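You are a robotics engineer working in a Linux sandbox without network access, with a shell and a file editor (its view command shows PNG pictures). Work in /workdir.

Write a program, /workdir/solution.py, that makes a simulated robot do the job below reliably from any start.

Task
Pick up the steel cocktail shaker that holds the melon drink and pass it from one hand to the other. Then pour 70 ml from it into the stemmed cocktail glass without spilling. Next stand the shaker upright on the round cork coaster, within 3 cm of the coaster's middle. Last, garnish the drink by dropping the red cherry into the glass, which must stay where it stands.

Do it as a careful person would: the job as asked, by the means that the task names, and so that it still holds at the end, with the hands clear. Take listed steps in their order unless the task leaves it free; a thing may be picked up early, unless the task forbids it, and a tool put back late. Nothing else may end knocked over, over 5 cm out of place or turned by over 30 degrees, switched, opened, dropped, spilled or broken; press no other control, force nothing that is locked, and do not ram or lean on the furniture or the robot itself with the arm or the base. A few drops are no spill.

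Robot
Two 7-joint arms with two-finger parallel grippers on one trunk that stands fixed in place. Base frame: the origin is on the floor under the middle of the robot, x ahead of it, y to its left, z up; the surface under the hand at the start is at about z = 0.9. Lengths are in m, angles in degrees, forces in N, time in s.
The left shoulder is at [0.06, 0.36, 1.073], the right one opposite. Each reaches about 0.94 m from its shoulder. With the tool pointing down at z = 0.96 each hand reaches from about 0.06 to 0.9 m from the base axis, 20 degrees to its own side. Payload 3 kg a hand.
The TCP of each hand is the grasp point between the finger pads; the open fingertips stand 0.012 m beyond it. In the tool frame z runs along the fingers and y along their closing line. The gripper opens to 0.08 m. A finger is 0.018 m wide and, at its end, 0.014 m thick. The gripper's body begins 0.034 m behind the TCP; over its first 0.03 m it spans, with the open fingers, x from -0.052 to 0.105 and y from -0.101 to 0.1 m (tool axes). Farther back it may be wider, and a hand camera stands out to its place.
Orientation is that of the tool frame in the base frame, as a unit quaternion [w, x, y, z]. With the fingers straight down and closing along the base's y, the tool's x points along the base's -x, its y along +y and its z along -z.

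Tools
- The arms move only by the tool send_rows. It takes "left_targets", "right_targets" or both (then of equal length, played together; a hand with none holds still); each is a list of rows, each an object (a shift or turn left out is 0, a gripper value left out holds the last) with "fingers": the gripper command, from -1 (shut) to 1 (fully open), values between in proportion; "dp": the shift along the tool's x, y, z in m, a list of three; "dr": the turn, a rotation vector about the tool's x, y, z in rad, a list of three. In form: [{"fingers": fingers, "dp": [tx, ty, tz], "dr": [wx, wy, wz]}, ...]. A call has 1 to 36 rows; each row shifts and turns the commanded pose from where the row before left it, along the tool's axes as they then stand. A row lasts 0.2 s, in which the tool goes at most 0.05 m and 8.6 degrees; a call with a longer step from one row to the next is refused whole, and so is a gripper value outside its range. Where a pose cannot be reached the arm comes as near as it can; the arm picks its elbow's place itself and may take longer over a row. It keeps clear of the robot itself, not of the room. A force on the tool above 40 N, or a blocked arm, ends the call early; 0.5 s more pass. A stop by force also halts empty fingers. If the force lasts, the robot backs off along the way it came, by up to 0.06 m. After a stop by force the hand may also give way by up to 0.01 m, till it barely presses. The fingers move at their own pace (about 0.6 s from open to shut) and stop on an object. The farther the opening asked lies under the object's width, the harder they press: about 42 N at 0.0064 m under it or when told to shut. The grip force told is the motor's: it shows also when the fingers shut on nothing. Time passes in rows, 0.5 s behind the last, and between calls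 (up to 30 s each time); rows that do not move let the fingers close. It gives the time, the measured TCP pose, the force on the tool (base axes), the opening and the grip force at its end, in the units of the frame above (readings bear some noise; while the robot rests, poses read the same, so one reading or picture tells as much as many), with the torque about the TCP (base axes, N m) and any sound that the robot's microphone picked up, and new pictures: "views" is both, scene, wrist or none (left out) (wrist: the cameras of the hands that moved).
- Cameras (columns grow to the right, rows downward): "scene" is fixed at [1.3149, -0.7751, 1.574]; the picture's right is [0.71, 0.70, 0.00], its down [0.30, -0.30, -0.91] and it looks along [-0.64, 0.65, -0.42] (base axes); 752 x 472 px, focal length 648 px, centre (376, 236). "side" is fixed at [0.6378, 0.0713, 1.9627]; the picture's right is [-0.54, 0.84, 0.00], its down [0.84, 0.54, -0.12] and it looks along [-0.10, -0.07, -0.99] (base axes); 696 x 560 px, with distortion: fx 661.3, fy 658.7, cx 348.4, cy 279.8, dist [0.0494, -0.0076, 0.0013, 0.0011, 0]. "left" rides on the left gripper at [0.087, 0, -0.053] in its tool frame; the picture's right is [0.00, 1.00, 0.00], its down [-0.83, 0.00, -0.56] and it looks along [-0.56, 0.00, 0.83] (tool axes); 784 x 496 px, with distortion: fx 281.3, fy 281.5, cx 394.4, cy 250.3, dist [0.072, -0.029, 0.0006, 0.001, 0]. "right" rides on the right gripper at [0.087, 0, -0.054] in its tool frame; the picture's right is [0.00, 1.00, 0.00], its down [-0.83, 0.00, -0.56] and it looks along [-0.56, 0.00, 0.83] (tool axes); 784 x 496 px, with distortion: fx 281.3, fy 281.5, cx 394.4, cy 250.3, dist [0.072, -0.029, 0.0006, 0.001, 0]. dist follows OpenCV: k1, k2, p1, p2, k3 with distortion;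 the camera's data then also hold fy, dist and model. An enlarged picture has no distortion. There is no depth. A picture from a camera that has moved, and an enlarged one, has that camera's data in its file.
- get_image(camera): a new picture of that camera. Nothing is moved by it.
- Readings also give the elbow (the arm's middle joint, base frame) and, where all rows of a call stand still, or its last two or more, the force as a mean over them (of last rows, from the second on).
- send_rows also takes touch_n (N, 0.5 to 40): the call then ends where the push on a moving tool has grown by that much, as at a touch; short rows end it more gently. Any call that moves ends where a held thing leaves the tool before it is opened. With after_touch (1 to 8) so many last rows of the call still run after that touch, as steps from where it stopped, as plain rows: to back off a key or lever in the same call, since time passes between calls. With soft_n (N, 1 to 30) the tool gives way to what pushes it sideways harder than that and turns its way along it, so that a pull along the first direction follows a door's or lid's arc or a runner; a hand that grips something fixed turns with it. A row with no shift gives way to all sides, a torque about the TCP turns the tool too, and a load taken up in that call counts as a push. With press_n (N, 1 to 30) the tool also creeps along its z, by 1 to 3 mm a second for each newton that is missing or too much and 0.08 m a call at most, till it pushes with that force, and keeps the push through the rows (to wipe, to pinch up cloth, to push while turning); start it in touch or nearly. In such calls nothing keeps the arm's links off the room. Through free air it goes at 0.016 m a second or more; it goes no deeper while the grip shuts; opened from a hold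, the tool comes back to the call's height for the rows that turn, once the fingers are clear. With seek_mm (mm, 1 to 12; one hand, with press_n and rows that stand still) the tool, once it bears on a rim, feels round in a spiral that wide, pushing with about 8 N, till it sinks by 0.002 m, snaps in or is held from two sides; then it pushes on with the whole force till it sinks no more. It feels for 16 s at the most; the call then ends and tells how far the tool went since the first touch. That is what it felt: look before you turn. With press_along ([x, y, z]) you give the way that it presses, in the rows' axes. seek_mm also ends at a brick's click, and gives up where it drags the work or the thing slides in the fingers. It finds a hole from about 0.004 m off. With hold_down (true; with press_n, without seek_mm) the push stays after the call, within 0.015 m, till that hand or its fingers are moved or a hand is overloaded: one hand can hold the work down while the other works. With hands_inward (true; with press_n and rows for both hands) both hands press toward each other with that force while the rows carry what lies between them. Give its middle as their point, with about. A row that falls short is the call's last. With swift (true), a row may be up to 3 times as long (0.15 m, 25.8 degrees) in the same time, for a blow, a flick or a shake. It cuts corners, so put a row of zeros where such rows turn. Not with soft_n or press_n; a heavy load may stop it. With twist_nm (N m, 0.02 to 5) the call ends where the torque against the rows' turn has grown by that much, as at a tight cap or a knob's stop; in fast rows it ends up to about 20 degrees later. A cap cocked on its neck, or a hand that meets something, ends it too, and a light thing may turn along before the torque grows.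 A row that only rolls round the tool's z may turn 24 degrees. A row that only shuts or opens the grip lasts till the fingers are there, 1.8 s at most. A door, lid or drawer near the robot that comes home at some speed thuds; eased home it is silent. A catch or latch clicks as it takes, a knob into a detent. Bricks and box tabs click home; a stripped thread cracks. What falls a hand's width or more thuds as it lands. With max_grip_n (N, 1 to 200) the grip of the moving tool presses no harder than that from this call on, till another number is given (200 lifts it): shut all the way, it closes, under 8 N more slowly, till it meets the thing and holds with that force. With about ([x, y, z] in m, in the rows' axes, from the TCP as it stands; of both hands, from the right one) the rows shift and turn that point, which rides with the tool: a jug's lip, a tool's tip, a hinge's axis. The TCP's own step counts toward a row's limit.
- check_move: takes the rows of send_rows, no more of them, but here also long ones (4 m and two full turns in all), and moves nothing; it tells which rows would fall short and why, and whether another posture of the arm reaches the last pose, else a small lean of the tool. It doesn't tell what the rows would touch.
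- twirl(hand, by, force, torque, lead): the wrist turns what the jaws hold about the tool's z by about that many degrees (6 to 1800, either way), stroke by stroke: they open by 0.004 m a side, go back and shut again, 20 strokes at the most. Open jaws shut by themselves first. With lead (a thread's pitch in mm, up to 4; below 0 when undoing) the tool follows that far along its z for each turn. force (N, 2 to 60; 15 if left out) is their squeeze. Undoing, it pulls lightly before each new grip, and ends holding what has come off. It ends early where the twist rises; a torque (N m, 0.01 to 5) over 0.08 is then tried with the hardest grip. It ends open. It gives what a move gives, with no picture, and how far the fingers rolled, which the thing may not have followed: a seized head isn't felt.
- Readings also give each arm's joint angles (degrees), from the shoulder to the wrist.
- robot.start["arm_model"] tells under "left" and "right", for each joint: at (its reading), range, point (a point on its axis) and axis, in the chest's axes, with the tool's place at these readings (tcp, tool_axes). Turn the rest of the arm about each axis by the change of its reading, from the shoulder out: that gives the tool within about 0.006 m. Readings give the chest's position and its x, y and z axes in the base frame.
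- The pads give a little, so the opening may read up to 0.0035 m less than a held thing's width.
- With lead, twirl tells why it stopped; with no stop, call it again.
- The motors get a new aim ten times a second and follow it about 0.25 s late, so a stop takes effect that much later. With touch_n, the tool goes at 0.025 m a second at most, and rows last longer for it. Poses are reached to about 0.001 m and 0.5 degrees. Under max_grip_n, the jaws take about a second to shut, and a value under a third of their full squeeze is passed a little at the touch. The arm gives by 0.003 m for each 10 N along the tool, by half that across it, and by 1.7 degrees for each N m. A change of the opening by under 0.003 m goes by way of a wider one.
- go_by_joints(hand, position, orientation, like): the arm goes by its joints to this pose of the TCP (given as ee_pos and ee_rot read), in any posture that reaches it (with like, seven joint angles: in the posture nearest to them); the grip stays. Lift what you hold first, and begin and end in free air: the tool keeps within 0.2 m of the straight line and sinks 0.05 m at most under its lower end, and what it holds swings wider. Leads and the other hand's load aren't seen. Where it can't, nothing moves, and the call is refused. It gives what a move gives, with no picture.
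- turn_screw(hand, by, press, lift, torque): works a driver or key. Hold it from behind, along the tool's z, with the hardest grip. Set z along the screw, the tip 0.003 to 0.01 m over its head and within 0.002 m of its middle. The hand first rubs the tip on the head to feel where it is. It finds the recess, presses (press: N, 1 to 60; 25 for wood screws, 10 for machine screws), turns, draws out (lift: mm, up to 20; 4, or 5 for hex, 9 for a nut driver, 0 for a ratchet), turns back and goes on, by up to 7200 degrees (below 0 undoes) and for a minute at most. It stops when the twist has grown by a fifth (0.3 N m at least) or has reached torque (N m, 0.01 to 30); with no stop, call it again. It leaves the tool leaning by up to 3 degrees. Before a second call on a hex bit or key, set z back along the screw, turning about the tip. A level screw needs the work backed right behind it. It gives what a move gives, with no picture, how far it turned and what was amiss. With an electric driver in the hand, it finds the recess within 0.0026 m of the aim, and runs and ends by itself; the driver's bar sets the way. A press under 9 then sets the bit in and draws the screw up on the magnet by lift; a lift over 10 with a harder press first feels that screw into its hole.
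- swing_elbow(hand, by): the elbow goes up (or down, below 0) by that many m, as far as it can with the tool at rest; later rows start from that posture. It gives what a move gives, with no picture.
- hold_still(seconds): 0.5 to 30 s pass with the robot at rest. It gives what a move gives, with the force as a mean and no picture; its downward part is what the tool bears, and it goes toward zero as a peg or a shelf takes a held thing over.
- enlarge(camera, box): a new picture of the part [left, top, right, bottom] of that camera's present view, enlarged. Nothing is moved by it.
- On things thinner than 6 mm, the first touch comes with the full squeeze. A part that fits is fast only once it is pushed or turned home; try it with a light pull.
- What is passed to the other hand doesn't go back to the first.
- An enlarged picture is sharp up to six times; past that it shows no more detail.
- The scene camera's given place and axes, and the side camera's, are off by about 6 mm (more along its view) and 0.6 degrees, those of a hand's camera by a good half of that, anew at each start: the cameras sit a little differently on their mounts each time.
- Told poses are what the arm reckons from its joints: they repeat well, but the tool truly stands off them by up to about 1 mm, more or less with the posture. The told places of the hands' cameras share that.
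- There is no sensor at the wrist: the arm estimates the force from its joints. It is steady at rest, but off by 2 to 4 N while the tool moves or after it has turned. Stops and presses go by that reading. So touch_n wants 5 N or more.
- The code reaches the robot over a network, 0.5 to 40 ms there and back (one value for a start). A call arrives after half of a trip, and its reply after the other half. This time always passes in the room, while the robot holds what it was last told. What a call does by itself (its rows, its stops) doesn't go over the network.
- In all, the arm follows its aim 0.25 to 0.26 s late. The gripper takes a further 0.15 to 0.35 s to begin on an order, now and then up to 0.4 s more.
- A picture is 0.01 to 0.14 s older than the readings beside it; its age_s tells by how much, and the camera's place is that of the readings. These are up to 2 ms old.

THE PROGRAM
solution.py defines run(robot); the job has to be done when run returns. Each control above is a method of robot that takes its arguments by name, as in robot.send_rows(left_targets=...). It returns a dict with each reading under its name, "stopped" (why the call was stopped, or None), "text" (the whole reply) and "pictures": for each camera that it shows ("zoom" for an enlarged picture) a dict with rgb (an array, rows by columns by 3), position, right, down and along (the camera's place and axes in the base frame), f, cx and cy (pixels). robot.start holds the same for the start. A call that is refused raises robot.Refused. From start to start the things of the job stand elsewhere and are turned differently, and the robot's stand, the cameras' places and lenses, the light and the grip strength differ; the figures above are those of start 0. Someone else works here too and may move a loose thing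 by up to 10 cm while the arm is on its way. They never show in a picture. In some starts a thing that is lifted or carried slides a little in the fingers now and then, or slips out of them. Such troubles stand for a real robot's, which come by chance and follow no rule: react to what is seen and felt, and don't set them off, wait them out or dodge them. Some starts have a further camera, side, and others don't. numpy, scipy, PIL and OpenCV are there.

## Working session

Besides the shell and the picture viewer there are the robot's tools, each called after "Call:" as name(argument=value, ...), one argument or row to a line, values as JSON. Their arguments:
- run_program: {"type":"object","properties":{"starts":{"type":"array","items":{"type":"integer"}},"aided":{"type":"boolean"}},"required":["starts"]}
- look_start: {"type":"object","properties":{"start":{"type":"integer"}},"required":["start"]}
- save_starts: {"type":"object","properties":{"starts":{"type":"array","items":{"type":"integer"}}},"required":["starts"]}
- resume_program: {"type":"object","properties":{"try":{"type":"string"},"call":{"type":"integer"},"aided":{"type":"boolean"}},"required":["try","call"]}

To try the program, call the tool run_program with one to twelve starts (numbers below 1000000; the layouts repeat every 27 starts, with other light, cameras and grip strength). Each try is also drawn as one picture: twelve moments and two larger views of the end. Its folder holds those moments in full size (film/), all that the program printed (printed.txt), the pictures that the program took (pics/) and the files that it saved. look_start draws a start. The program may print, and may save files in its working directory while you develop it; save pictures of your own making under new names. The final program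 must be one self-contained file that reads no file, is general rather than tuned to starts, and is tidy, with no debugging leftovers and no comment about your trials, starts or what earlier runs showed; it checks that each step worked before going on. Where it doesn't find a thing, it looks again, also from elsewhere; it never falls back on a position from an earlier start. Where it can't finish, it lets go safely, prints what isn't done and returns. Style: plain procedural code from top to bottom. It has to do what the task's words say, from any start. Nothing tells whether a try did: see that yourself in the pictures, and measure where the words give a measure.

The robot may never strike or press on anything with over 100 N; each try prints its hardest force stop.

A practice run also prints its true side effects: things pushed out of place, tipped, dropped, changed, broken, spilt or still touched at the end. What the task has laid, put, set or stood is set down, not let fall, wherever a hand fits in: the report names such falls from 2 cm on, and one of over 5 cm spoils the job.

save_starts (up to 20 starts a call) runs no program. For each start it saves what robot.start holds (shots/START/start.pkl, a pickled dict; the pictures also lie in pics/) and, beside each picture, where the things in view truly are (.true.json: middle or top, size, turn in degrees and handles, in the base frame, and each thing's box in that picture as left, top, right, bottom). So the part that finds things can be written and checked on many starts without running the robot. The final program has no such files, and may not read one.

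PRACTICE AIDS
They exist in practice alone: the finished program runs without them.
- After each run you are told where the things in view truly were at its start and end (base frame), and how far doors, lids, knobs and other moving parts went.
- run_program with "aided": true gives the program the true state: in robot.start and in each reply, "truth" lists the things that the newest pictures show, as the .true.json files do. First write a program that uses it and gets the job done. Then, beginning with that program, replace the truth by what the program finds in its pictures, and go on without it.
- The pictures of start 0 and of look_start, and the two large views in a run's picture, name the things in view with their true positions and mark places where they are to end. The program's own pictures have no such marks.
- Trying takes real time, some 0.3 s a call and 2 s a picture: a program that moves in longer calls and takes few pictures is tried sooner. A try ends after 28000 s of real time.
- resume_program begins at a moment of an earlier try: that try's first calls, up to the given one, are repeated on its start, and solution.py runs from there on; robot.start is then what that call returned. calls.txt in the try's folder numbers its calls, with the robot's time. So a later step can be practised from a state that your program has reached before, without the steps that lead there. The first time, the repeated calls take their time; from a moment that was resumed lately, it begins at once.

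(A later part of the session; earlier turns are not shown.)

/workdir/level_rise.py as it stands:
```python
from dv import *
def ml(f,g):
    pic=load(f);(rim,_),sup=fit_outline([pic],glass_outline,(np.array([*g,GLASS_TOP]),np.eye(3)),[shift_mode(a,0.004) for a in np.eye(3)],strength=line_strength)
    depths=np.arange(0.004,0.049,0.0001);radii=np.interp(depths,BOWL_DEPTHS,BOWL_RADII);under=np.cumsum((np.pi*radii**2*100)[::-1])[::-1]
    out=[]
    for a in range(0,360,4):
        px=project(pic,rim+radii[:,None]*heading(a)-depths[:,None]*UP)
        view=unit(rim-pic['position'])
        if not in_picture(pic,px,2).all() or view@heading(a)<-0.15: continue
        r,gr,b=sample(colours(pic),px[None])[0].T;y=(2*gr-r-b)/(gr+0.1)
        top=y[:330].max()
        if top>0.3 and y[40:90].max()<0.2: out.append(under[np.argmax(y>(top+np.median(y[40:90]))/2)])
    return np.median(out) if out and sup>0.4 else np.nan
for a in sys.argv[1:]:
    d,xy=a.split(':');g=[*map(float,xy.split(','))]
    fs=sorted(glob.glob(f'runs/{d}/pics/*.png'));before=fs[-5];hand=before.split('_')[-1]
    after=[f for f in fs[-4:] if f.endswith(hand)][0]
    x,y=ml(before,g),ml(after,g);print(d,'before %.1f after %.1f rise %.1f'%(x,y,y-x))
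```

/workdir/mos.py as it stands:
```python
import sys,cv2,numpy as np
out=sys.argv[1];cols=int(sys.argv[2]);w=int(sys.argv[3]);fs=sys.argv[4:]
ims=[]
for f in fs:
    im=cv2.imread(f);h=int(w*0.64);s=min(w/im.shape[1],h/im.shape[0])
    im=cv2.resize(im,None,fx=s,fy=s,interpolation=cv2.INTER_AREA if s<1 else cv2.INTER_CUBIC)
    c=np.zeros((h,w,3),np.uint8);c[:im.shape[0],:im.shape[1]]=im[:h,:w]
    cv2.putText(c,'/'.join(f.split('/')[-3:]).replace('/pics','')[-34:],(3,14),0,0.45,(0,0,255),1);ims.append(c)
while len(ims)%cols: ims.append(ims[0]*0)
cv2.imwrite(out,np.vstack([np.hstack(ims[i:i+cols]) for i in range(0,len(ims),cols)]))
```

Call:
run_program(
  starts=[251,252,253,254,255,256,257,258,259,260,261,262],
)

```text
start 251: the program ran to its end; ended at 232 s after 148 calls; force stops 0; side effects: none; picture: runs/039_start251/film.png
truly, at the start (base frame, m): right cocktail shaker middle [0.611, 0.046, 0.979], turned -90.0 degrees; cocktail glass middle [0.658, -0.164, 0.97], turned 50.0 degrees; coaster middle [0.738, -0.429, 0.903], turned 95.0 degrees; cocktail cherry middle [0.58, -0.038, 0.91], turned -109.0 degrees; right cocktail shaker strainer middle [0.626, 0.009, 1.105], turned to 102.0 degrees (shut 0.0, open 104.0); right cocktail shaker lid middle [0.632, 0.09, 1.099], turned to 102.1 degrees (shut 0.0, open 104.0)
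truly, at the end (base frame, m): right cocktail shaker middle [0.731, -0.431, 0.985], turned 110.0 degrees; cocktail glass middle [0.658, -0.164, 0.97], turned 50.0 degrees; coaster middle [0.739, -0.429, 0.903], turned 95.0 degrees; cocktail cherry middle [0.66, -0.157, 1.003], turned 126.0 degrees; right cocktail shaker lid middle [0.726, -0.479, 1.105], turned to 99.4 degrees (shut 0.0, open 104.0); lane drive switch middle [0.562, -0.75, 0.915], turned to 90.0 degrees (shut 0.0, open 90.0); right cocktail shaker strainer middle [0.703, -0.402, 1.111], turned to 102.8 degrees (shut 0.0, open 104.0); lime wedge middle [0.66, -0.477, 0.909], turned -90.0 degrees
truly, parts that move: right cocktail shaker strainer turns from 0 (shut) to 104 (open) degrees: 102 at the start, 102 to 102.8 on the way, 102.8 at the end; right cocktail shaker lid turns from 0 (shut) to 104 (open) degrees: 102.1 at the start, 99.1 to 102.7 on the way, 99.4 at the end; fourth lane button slides from 0 (shut) to 3 (open) mm: -0 at the start, -0 to -0 on the way, -0 at the end; third lane button slides from 0 (shut) to 3 (open) mm: -0 at the start, -0 to -0 on the way, -0 at the end; fifth lane button slides from 0 (shut) to 3 (open) mm: -0 at the start, -0 to -0 on the way, -0 at the end; lane drive switch turns from 0 (shut) to 90 (open) degrees: 90 at the start, 90 to 90 on the way, 90 at the end; sixth lane button slides from 0 (shut) to 3 (open) mm: -0 at the start, -0 to -0 on the way, -0 at the end
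The glass holds 70 ml.

start 252: the program ran to its end; ended at 229 s after 150 calls; force stops 0; side effects: none; picture: runs/039_start252/film.png
truly, at the start (base frame, m): right cocktail shaker middle [0.67, 0.298, 0.979], turned -90.0 degrees; cocktail glass middle [0.764, -0.015, 0.97], turned 133.0 degrees; coaster middle [0.65, -0.257, 0.903], turned 52.0 degrees; cocktail cherry middle [0.598, 0.155, 0.91], turned -57.0 degrees; right cocktail shaker strainer middle [0.685, 0.261, 1.105], turned to 102.0 degrees (shut 0.0, open 104.0); right cocktail shaker lid middle [0.691, 0.342, 1.099], turned to 102.1 degrees (shut 0.0, open 104.0)
truly, at the end (base frame, m): right cocktail shaker middle [0.644, -0.264, 0.985], turned 120.0 degrees; cocktail glass middle [0.764, -0.015, 0.97], turned 133.0 degrees; coaster middle [0.65, -0.256, 0.903], turned 52.0 degrees; cocktail cherry middle [0.762, -0.019, 1.004], turned -44.0 degrees; right cocktail shaker lid middle [0.648, -0.312, 1.105], turned to 99.8 degrees (shut 0.0, open 104.0); right cocktail shaker strainer middle [0.612, -0.24, 1.111], turned to 102.7 degrees (shut 0.0, open 104.0); third lane button middle [0.92, 0.189, 0.9], slid to -0.0 (shut 0.0, open 0.003); lime wedge middle [0.744, -0.4, 0.909], turned -90.0 degrees; lane drive switch middle [0.612, -0.75, 0.915], turned to 90.0 degrees (shut 0.0, open 90.0)
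truly, parts that move: right cocktail shaker strainer turns from 0 (shut) to 104 (open) degrees: 102 at the start, 102 to 102.7 on the way, 102.7 at the end; right cocktail shaker lid turns from 0 (shut) to 104 (open) degrees: 102.1 at the start, 99.4 to 103 on the way, 99.8 at the end; third lane button slides from 0 (shut) to 3 (open) mm: -0 at the start, -0 to -0 on the way, -0 at the end; second lane button slides from 0 (shut) to 3 (open) mm: -0 at the start, -0 to -0 on the way, -0 at the end; fourth lane button slides from 0 (shut) to 3 (open) mm: -0 at the start, -0 to -0 on the way, -0 at the end; fifth lane button slides from 0 (shut) to 3 (open) mm: -0 at the start, -0 to -0 on the way, -0 at the end; lane drive switch turns from 0 (shut) to 90 (open) degrees: 90 at the start, 90 to 90 on the way, 90 at the end
The glass holds 70 ml.

start 253: the program ran to its end; ended at 234 s after 153 calls; force stops 0; side effects: none; picture: runs/039_start253/film.png
truly, at the start (base frame, m): right cocktail shaker middle [0.752, 0.144, 0.979], turned -90.0 degrees; cocktail glass middle [0.69, -0.016, 0.97], turned 97.0 degrees; coaster middle [0.681, -0.212, 0.903], turned -53.0 degrees; cocktail cherry middle [0.554, 0.201, 0.91], turned 160.0 degrees; right cocktail shaker lid middle [0.773, 0.188, 1.099], turned to 102.1 degrees (shut 0.0, open 104.0); right cocktail shaker strainer middle [0.767, 0.107, 1.105], turned to 102.0 degrees (shut 0.0, open 104.0)
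truly, at the end (base frame, m): right cocktail shaker middle [0.673, -0.211, 0.985], turned 120.0 degrees; cocktail glass middle [0.69, -0.016, 0.97], turned 97.0 degrees; coaster middle [0.681, -0.212, 0.903], turned -53.0 degrees; right cocktail shaker lid middle [0.677, -0.259, 1.105], turned to 99.5 degrees (shut 0.0, open 104.0); right cocktail shaker strainer middle [0.64, -0.187, 1.111], turned to 102.7 degrees (shut 0.0, open 104.0); lime wedge middle [0.71, -0.32, 0.909], turned -90.0 degrees; third lane button middle [0.92, 0.189, 0.9], slid to -0.0 (shut 0.0, open 0.003)
truly, parts that move: right cocktail shaker lid turns from 0 (shut) to 104 (open) degrees: 102.1 at the start, 99.2 to 102.9 on the way, 99.5 at the end; right cocktail shaker strainer turns from 0 (shut) to 104 (open) degrees: 102 at the start, 102 to 102.7 on the way, 102.7 at the end; third lane button slides from 0 (shut) to 3 (open) mm: -0 at the start, -0 to -0 on the way, -0 at the end; fourth lane button slides from 0 (shut) to 3 (open) mm: -0 at the start, -0 to -0 on the way, -0 at the end; second lane button slides from 0 (shut) to 3 (open) mm: -0 at the start, -0 to -0 on the way, -0 at the end; fifth lane button slides from 0 (shut) to 3 (open) mm: -0 at the start, -0 to -0 on the way, -0 at the end; lane drive switch turns from 0 (shut) to 90 (open) degrees: 90 at the start, 90 to 90 on the way, 90 at the end
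The glass holds 70 ml.

start 254: the program ran to its end; ended at 234 s after 150 calls; force stops 0; side effects: none; picture: runs/039_start254/film.png
truly, at the start (base frame, m): right cocktail shaker middle [0.625, 0.366, 0.979], turned -90.0 degrees; cocktail glass middle [0.586, -0.007, 0.97], turned 14.0 degrees; coaster middle [0.725, -0.129, 0.903], turned -22.0 degrees; cocktail cherry middle [0.499, 0.107, 0.91], turned 13.0 degrees; right cocktail shaker strainer middle [0.64, 0.329, 1.105], turned to 102.0 degrees (shut 0.0, open 104.0); right cocktail shaker lid middle [0.646, 0.41, 1.099], turned to 102.1 degrees (shut 0.0, open 104.0)
truly, at the end (base frame, m): right cocktail shaker middle [0.72, -0.134, 0.985], turned 130.0 degrees; cocktail glass middle [0.586, -0.007, 0.97], turned 14.0 degrees; coaster middle [0.726, -0.129, 0.903], turned -22.0 degrees; cocktail cherry middle [0.591, 0.003, 1.003], turned 76.0 degrees; right cocktail shaker strainer middle [0.684, -0.115, 1.111], turned to 102.8 degrees (shut 0.0, open 104.0); right cocktail shaker lid middle [0.733, -0.18, 1.105], turned to 99.3 degrees (shut 0.0, open 104.0); lime wedge middle [0.66, -0.267, 0.909], turned -90.0 degrees; fifth lane button middle [0.909, -0.296, 0.9], slid to -0.0 (shut 0.0, open 0.003); fourth lane button middle [0.876, -0.004, 0.9], slid to -0.0 (shut 0.0, open 0.003)
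truly, parts that move: right cocktail shaker strainer turns from 0 (shut) to 104 (open) degrees: 102 at the start, 102 to 102.8 on the way, 102.8 at the end; right cocktail shaker lid turns from 0 (shut) to 104 (open) degrees: 102.1 at the start, 99 to 102.7 on the way, 99.3 at the end; third lane button slides from 0 (shut) to 3 (open) mm: -0 at the start, -0 to -0 on the way, -0 at the end; second lane button slides from 0 (shut) to 3 (open) mm: -0 at the start, -0 to -0 on the way, -0 at the end; fourth lane button slides from 0 (shut) to 3 (open) mm: -0 at the start, -0 to -0 on the way, -0 at the end; fifth lane button slides from 0 (shut) to 3 (open) mm: -0 at the start, -0 to -0 on the way, -0 at the end; lane drive switch turns from 0 (shut) to 90 (open) degrees: 90 at the start, 90 to 90 on the way, 90 at the end
The glass holds 71 ml.

start 255: the program ran to its end; ended at 242 s after 158 calls; force stops 0; side effects: none; picture: runs/039_start255/film.png
truly, at the start (base frame, m): right cocktail shaker middle [0.651, 0.231, 0.979], turned -90.0 degrees; cocktail glass middle [0.672, -0.102, 0.97], turned -82.0 degrees; coaster middle [0.609, -0.306, 0.903], turned 111.0 degrees; cocktail cherry middle [0.638, 0.121, 0.91], turned 90.0 degrees; right cocktail shaker strainer middle [0.666, 0.194, 1.105], turned to 102.0 degrees (shut 0.0, open 104.0); right cocktail shaker lid middle [0.672, 0.275, 1.099], turned to 102.1 degrees (shut 0.0, open 104.0)
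truly, at the end (base frame, m): right cocktail shaker middle [0.602, -0.303, 0.985], turned 130.0 degrees; cocktail glass middle [0.672, -0.102, 0.97], turned -82.0 degrees; coaster middle [0.609, -0.306, 0.903], turned 111.0 degrees; right cocktail shaker lid middle [0.614, -0.348, 1.105], turned to 99.0 degrees (shut 0.0, open 104.0); right cocktail shaker strainer middle [0.565, -0.284, 1.111], turned to 102.8 degrees (shut 0.0, open 104.0); lane drive switch middle [0.612, -0.7, 0.915], turned to 90.0 degrees (shut 0.0, open 90.0); lime wedge middle [0.71, -0.401, 0.909], turned -90.0 degrees
truly, parts that move: right cocktail shaker strainer turns from 0 (shut) to 104 (open) degrees: 102 at the start, 102 to 102.8 on the way, 102.8 at the end; right cocktail shaker lid turns from 0 (shut) to 104 (open) degrees: 102.1 at the start, 98.7 to 102.8 on the way, 99 at the end; third lane button slides from 0 (shut) to 3 (open) mm: -0 at the start, -0 to -0 on the way, -0 at the end; fourth lane button slides from 0 (shut) to 3 (open) mm: -0 at the start, -0 to -0 on the way, -0 at the end; second lane button slides from 0 (shut) to 3 (open) mm: -0 at the start, -0 to -0 on the way, -0 at the end; fifth lane button slides from 0 (shut) to 3 (open) mm: -0 at the start, -0 to -0 on the way, -0 at the end; lane drive switch turns from 0 (shut) to 90 (open) degrees: 90 at the start, 90 to 90 on the way, 90 at the end
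The glass holds 70 ml.

start 256: the program ran to its end; ended at 228 s after 148 calls; force stops 0; side effects: none; picture: runs/039_start256/film.png
truly, at the start (base frame, m): right cocktail shaker middle [0.799, 0.344, 0.979], turned -90.0 degrees; cocktail glass middle [0.79, 0.214, 0.97], turned -134.0 degrees; coaster middle [0.685, 0.073, 0.903], turned 173.0 degrees; cocktail cherry middle [0.669, 0.32, 0.91], turned 38.0 degrees; right cocktail shaker lid middle [0.82, 0.388, 1.099], turned to 102.1 degrees (shut 0.0, open 104.0); right cocktail shaker strainer middle [0.814, 0.307, 1.105], turned to 102.0 degrees (shut 0.0, open 104.0)
truly, at the end (base frame, m): right cocktail shaker middle [0.68, 0.071, 0.985], turned 141.0 degrees; cocktail glass middle [0.79, 0.214, 0.97], turned -134.0 degrees; coaster middle [0.686, 0.074, 0.903], turned 173.0 degrees; right cocktail shaker lid middle [0.701, 0.028, 1.105], turned to 99.7 degrees (shut 0.0, open 104.0); right cocktail shaker strainer middle [0.641, 0.082, 1.111], turned to 102.8 degrees (shut 0.0, open 104.0); lime wedge middle [0.76, -0.11, 0.909], turned -90.0 degrees; third lane button middle [0.97, 0.289, 0.9], slid to -0.0 (shut 0.0, open 0.003); second lane button middle [0.992, 0.584, 0.9], slid to -0.0 (shut 0.0, open 0.003)
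truly, parts that move: right cocktail shaker lid turns from 0 (shut) to 104 (open) degrees: 102.1 at the start, 99.2 to 102.8 on the way, 99.7 at the end; right cocktail shaker strainer turns from 0 (shut) to 104 (open) degrees: 102 at the start, 102 to 102.8 on the way, 102.8 at the end; third lane button slides from 0 (shut) to 3 (open) mm: -0 at the start, -0 to -0 on the way, -0 at the end; second lane button slides from 0 (shut) to 3 (open) mm: -0 at the start, -0 to -0 on the way, -0 at the end; fourth lane button slides from 0 (shut) to 3 (open) mm: -0 at the start, -0 to -0 on the way, -0 at the end
The glass holds 69 ml.

start 257: the program ran to its end; ended at 241 s after 150 calls; force stops 0; side effects: none; picture: runs/039_start257/film.png
truly, at the start (base frame, m): right cocktail shaker middle [0.669, 0.567, 0.979], turned -90.0 degrees; cocktail glass middle [0.778, 0.171, 0.97], turned 2.0 degrees; coaster middle [0.606, -0.111, 0.903], turned -147.0 degrees; cocktail cherry middle [0.698, 0.208, 0.91], turned -128.0 degrees; right cocktail shaker strainer middle [0.684, 0.53, 1.105], turned to 102.0 degrees (shut 0.0, open 104.0)
truly, at the end (base frame, m): right cocktail shaker middle [0.602, -0.113, 0.985], turned 130.0 degrees; cocktail glass middle [0.778, 0.171, 0.97], turned 2.0 degrees; coaster middle [0.607, -0.111, 0.903], turned -147.0 degrees; cocktail cherry middle [0.769, 0.171, 1.003], turned -22.0 degrees; right cocktail shaker lid middle [0.614, -0.159, 1.105], turned to 99.5 degrees (shut 0.0, open 104.0); right cocktail shaker strainer middle [0.566, -0.094, 1.111], turned to 102.8 degrees (shut 0.0, open 104.0); third lane button middle [0.92, 0.239, 0.9], slid to -0.0 (shut 0.0, open 0.003); lime wedge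 middle [0.71, -0.18, 0.909], turned -90.0 degrees; second lane button middle [0.942, 0.534, 0.9], slid to -0.0 (shut 0.0, open 0.003)
truly, parts that move: right cocktail shaker strainer turns from 0 (shut) to 104 (open) degrees: 102 at the start, 102 to 102.8 on the way, 102.8 at the end; right cocktail shaker lid turns from 0 (shut) to 104 (open) degrees: 102.1 at the start, 99.2 to 102.8 on the way, 99.5 at the end; second lane button slides from 0 (shut) to 3 (open) mm: -0 at the start, -0 to -0 on the way, -0 at the end; third lane button slides from 0 (shut) to 3 (open) mm: -0 at the start, -0 to -0 on the way, -0 at the end; first lane button slides from 0 (shut) to 3 (open) mm: -0 at the start, -0 to -0 on the way, -0 at the end; fourth lane button slides from 0 (shut) to 3 (open) mm: -0 at the start, -0 to -0 on the way, -0 at the end; fifth lane button slides from 0 (shut) to 3 (open) mm: -0 at the start, -0 to -0 on the way, -0 at the end
The glass holds 69 ml.

start 258: the program ran to its end; ended at 241 s after 155 calls; force stops 0; side effects: none; picture: runs/039_start258/film.png
truly, at the start (base frame, m): right cocktail shaker middle [0.599, 0.417, 0.979], turned -90.0 degrees; cocktail glass middle [0.723, 0.208, 0.97], turned 157.0 degrees; coaster middle [0.601, 0.024, 0.903], turned -164.0 degrees; cocktail cherry middle [0.655, 0.346, 0.91], turned 164.0 degrees; right cocktail shaker strainer middle [0.614, 0.38, 1.105], turned to 102.0 degrees (shut 0.0, open 104.0); right cocktail shaker lid middle [0.62, 0.461, 1.099], turned to 102.1 degrees (shut 0.0, open 104.0)
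truly, at the end (base frame, m): right cocktail shaker middle [0.598, 0.018, 0.985], turned 150.0 degrees; cocktail glass middle [0.723, 0.208, 0.97], turned 157.0 degrees; coaster middle [0.602, 0.025, 0.903], turned -164.0 degrees; right cocktail shaker lid middle [0.626, -0.021, 1.105], turned to 99.5 degrees (shut 0.0, open 104.0); right cocktail shaker strainer middle [0.558, 0.022, 1.111], turned to 102.7 degrees (shut 0.0, open 104.0); lime wedge middle [0.71, -0.212, 0.909], turned -90.0 degrees; third lane button middle [0.92, 0.239, 0.9], slid to -0.0 (shut 0.0, open 0.003); second lane button middle [0.942, 0.534, 0.9], slid to -0.0 (shut 0.0, open 0.003)
truly, parts that move: right cocktail shaker strainer turns from 0 (shut) to 104 (open) degrees: 102 at the start, 102 to 102.7 on the way, 102.7 at the end; right cocktail shaker lid turns from 0 (shut) to 104 (open) degrees: 102.1 at the start, 99.2 to 102.9 on the way, 99.5 at the end; second lane button slides from 0 (shut) to 3 (open) mm: -0 at the start, -0 to -0 on the way, -0 at the end; third lane button slides from 0 (shut) to 3 (open) mm: -0 at the start, -0 to -0 on the way, -0 at the end; fourth lane button slides from 0 (shut) to 3 (open) mm: -0 at the start, -0 to -0 on the way, -0 at the end
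The glass holds 70 ml.

start 259: the program ran to its end; ended at 235 s after 152 calls; force stops 0; side effects: none; picture: runs/039_start259/film.png
truly, at the start (base frame, m): right cocktail shaker middle [0.54, 0.286, 0.979], turned -90.0 degrees; cocktail glass middle [0.715, 0.078, 0.97], turned -153.0 degrees; coaster middle [0.703, -0.159, 0.903], turned -57.0 degrees; cocktail cherry middle [0.511, 0.183, 0.91], turned -115.0 degrees; right cocktail shaker lid middle [0.561, 0.33, 1.099], turned to 102.1 degrees (shut 0.0, open 104.0); right cocktail shaker strainer middle [0.555, 0.249, 1.105], turned to 102.0 degrees (shut 0.0, open 104.0)
truly, at the end (base frame, m): right cocktail shaker middle [0.695, -0.161, 0.985], turned 130.0 degrees; cocktail glass middle [0.715, 0.078, 0.97], turned -153.0 degrees; coaster middle [0.704, -0.159, 0.903], turned -57.0 degrees; right cocktail shaker lid middle [0.707, -0.207, 1.105], turned to 99.6 degrees (shut 0.0, open 104.0); lime wedge middle [0.66, -0.289, 0.909], turned -90.0 degrees; right cocktail shaker strainer middle [0.659, -0.142, 1.111], turned to 102.7 degrees (shut 0.0, open 104.0)
truly, parts that move: right cocktail shaker lid turns from 0 (shut) to 104 (open) degrees: 102.1 at the start, 99.3 to 102.8 on the way, 99.6 at the end; right cocktail shaker strainer turns from 0 (shut) to 104 (open) degrees: 102 at the start, 102 to 102.7 on the way, 102.7 at the end; third lane button slides from 0 (shut) to 3 (open) mm: -0 at the start, -0 to -0 on the way, -0 at the end; fourth lane button slides from 0 (shut) to 3 (open) mm: -0 at the start, -0 to -0 on the way, -0 at the end; fifth lane button slides from 0 (shut) to 3 (open) mm: -0 at the start, -0 to -0 on the way, -0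 at the end; lane drive switch turns from 0 (shut) to 90 (open) degrees: 90 at the start, 90 to 90 on the way, 90 at the end
The glass holds 69 ml.

start 260: the program ran to its end; ended at 234 s after 151 calls; force stops 0; side effects: none; picture: runs/039_start260/film.png
truly, at the start (base frame, m): right cocktail shaker middle [0.708, 0.364, 0.979], turned -90.0 degrees; cocktail glass middle [0.851, -0.001, 0.97], turned -2.0 degrees; coaster middle [0.665, -0.111, 0.903], turned 107.0 degrees; cocktail cherry middle [0.711, 0.101, 0.91], turned 89.0 degrees; right cocktail shaker strainer middle [0.723, 0.327, 1.105], turned to 102.0 degrees (shut 0.0, open 104.0); right cocktail shaker lid middle [0.729, 0.408, 1.099], turned to 102.1 degrees (shut 0.0, open 104.0)
truly, at the end (base frame, m): right cocktail shaker middle [0.658, -0.111, 0.985], turned 130.0 degrees; cocktail glass middle [0.851, -0.001, 0.97], turned -2.0 degrees; coaster middle [0.666, -0.111, 0.903], turned 107.0 degrees; cocktail cherry middle [0.856, 0.009, 1.003], turned -123.0 degrees; right cocktail shaker lid middle [0.67, -0.158, 1.105], turned to 100.1 degrees (shut 0.0, open 104.0); right cocktail shaker strainer middle [0.622, -0.093, 1.111], turned to 102.6 degrees (shut 0.0, open 104.0); lime wedge middle [0.76, -0.286, 0.909], turned -90.0 degrees; third lane button middle [0.97, 0.239, 0.9], slid to -0.0 (shut 0.0, open 0.003); lane drive switch middle [0.662, -0.7, 0.915], turned to 90.0 degrees (shut 0.0, open 90.0)
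truly, parts that move: right cocktail shaker strainer turns from 0 (shut) to 104 (open) degrees: 102 at the start, 101.9 to 102.6 on the way, 102.6 at the end; right cocktail shaker lid turns from 0 (shut) to 104 (open) degrees: 102.1 at the start, 99.8 to 103.4 on the way, 100.1 at the end; third lane button slides from 0 (shut) to 3 (open) mm: -0 at the start, -0 to -0 on the way, -0 at the end; second lane button slides from 0 (shut) to 3 (open) mm: -0 at the start, -0 to -0 on the way, -0 at the end; fourth lane button slides from 0 (shut) to 3 (open) mm: -0 at the start, -0 to -0 on the way, -0 at the end; fifth lane button slides from 0 (shut) to 3 (open) mm: -0 at the start, -0 to -0 on the way, -0 at the end; lane drive switch turns from 0 (shut) to 90 (open) degrees: 90 at the start, 90 to 90 on the way, 90 at the end
The glass holds 70 ml.

start 261: the program ran to its end; ended at 226 s after 145 calls; force stops 0; side effects: none; picture: runs/039_start261/film.png
truly, at the start (base frame, m): right cocktail shaker middle [0.767, 0.507, 0.979], turned -90.0 degrees; cocktail glass middle [0.71, 0.203, 0.97], turned -139.0 degrees; coaster middle [0.747, 0.011, 0.903], turned -93.0 degrees; cocktail cherry middle [0.642, 0.333, 0.91], turned -4.0 degrees; right cocktail shaker strainer middle [0.782, 0.47, 1.105], turned to 102.0 degrees (shut 0.0, open 104.0); right cocktail shaker lid middle [0.788, 0.551, 1.099], turned to 102.1 degrees (shut 0.0, open 104.0); lime wedge middle [0.71, -0.16, 0.909], turned -90.0 degrees
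truly, at the end (base frame, m): right cocktail shaker middle [0.74, 0.007, 0.985], turned 140.0 degrees; cocktail glass middle [0.71, 0.203, 0.97], turned -139.0 degrees; coaster middle [0.747, 0.011, 0.903], turned -93.0 degrees; right cocktail shaker lid middle [0.76, -0.036, 1.105], turned to 99.7 degrees (shut 0.0, open 104.0); lime wedge middle [0.71, -0.16, 0.909], turned -90.0 degrees; right cocktail shaker strainer middle [0.701, 0.019, 1.111], turned to 102.6 degrees (shut 0.0, open 104.0); third lane button middle [0.92, 0.239, 0.9], slid to -0.0 (shut 0.0, open 0.003); second lane button middle [0.942, 0.534, 0.9], slid to -0.0 (shut 0.0, open 0.003); fifth lane button middle [0.959, -0.346, 0.9], slid to -0.0 (shut 0.0, open 0.003)
truly, parts that move: right cocktail shaker strainer turns from 0 (shut) to 104 (open) degrees: 102 at the start, 102 to 102.6 on the way, 102.6 at the end; right cocktail shaker lid turns from 0 (shut) to 104 (open) degrees: 102.1 at the start, 99.4 to 102.8 on the way, 99.7 at the end; second lane button slides from 0 (shut) to 3 (open) mm: -0 at the start, -0 to -0 on the way, -0 at the end; third lane button slides from 0 (shut) to 3 (open) mm: -0 at the start, -0 to -0 on the way, -0 at the end; first lane button slides from 0 (shut) to 3 (open) mm: -0 at the start, -0 to -0 on the way, -0 at the end; fourth lane button slides from 0 (shut) to 3 (open) mm: -0 at the start, -0 to -0 on the way, -0 at the end; fifth lane button slides from 0 (shut) to 3 (open) mm: -0 at the start, -0 to -0 on the way, -0 at the end
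The glass holds 69 ml.

start 262: the program ran to its end; ended at 231 s after 150 calls; force stops 0; side effects: none; picture: runs/039_start262/film.png
truly, at the start (base frame, m): right cocktail shaker middle [0.717, 0.474, 0.979], turned -90.0 degrees; cocktail glass middle [0.748, 0.018, 0.97], turned -2.0 degrees; coaster middle [0.795, -0.247, 0.903], turned 19.0 degrees; cocktail cherry middle [0.603, 0.228, 0.91], turned -49.0 degrees; right cocktail shaker strainer middle [0.732, 0.437, 1.105], turned to 102.0 degrees (shut 0.0, open 104.0); right cocktail shaker lid middle [0.738, 0.518, 1.099], turned to 102.1 degrees (shut 0.0, open 104.0)
truly, at the end (base frame, m): right cocktail shaker middle [0.786, -0.243, 0.985], turned 120.0 degrees; cocktail glass middle [0.748, 0.018, 0.97], turned -2.0 degrees; coaster middle [0.796, -0.247, 0.903], turned 19.0 degrees; cocktail cherry middle [0.735, 0.014, 1.004], turned -82.0 degrees; right cocktail shaker lid middle [0.79, -0.291, 1.105], turned to 100.0 degrees (shut 0.0, open 104.0); right cocktail shaker strainer middle [0.754, -0.218, 1.111], turned to 102.8 degrees (shut 0.0, open 104.0); lane drive switch middle [0.612, -0.65, 0.915], turned to 90.0 degrees (shut 0.0, open 90.0); lime wedge middle [0.677, -0.3, 0.909], turned -90.0 degrees; third lane button middle [0.92, 0.289, 0.9], slid to -0.0 (shut 0.0, open 0.003)
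truly, parts that move: right cocktail shaker strainer turns from 0 (shut) to 104 (open) degrees: 102 at the start, 102 to 102.8 on the way, 102.8 at the end; right cocktail shaker lid turns from 0 (shut) to 104 (open) degrees: 102.1 at the start, 99.7 to 103.2 on the way, 100 at the end; second lane button slides from 0 (shut) to 3 (open) mm: -0 at the start, -0 to -0 on the way, -0 at the end; third lane button slides from 0 (shut) to 3 (open) mm: -0 at the start, -0 to -0 on the way, -0 at the end; fourth lane button slides from 0 (shut) to 3 (open) mm: -0 at the start, -0 to -0 on the way, -0 at the end; fifth lane button slides from 0 (shut) to 3 (open) mm: -0 at the start, -0 to -0 on the way, -0 at the end; lane drive switch turns from 0 (shut) to 90 (open) degrees: 90 at the start, 90 to 90 on the way, 90 at the end; sixth lane button slides from 0 (shut) to 3 (open) mm: -0 at the start, -0 to -0 on the way, -0 at the end
The glass holds 69 ml.
```

```bash
cd /workdir && md5sum solution.py && cat endcrop.py | head -30; export OMP_NUM_THREADS=1; python3 level_rise.py 039_start253:0.69,-0.016 039_start255:0.672,-0.102 039_start256:0.79,0.214 039_start258:0.723,0.208 039_start259:0.715,0.078 039_start261:0.71,0.203 039_start252:0.764,-0.015; ls runs/039_start253/film
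```

```text
b37990703243fc3fcc3e19598680487a  solution.py
exec(open('dv.py').read())
# usage: endcrop.py OUT run:x,y ...
rows=[]
for a in sys.argv[2:]:
    d,xy=a.split(':');g=np.array([*map(float,xy.split(',')),1.015])
    fs=sorted(glob.glob(f'runs/{d}/pics/*.png'),key=lambda f:int(os.path.basename(f).split('_')[0]))
    tiles=[]
    for f in fs[-5:]:
        pic=load(f);m=project(pic,g);h=pic['f']*0.07/np.linalg.norm(g-pic['position'])
        M=np.array([[80/h,0,80-m[0]*80/h],[0,80/h,80-m[1]*80/h]])
        t=cv2.warpAffine(pic['rgb'][:,:,::-1],M,(160,160),flags=cv2.INTER_CUBIC)
        cv2.putText(t,d.split('start')[1]+' '+os.path.basename(f)[:-4],(2,12),0,0.4,(255,0,0),1);tiles.append(t)
    rows.append(np.hstack(tiles))
if len(rows)>6:
    if len(rows)%2: rows.append(rows[0]*0)
    rows=[np.hstack(rows[i:i+2]) for i in range(0,len(rows),2)]
cv2.imwrite(sys.argv[1],np.vstack(rows))
039_start253 before 70.9 after 80.3 rise 9.4
039_start255 before 74.4 after 82.7 rise 8.3
039_start256 before 69.8 after 80.0 rise 10.2
039_start258 before 71.5 after 80.3 rise 8.8
039_start259 before 70.3 after 78.5 rise 8.2
039_start261 before 71.5 after 78.2 rise 6.7
039_start252 before 69.8 after 78.2 rise 8.4
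00_0s.png
01_21s.png
02_34s.png
03_57s.png
04_80s.png
05_99s.png
06_127s.png
07_142s.png
08_173s.png
09_200s.png
10_222s.png
11_234s.png
```

```bash
cd /workdir && python3 mos.py tmp/o.png 3 500 runs/039_start{253,255,256,258,259,261}/film/11_*.png
```

```text
(no output)
```

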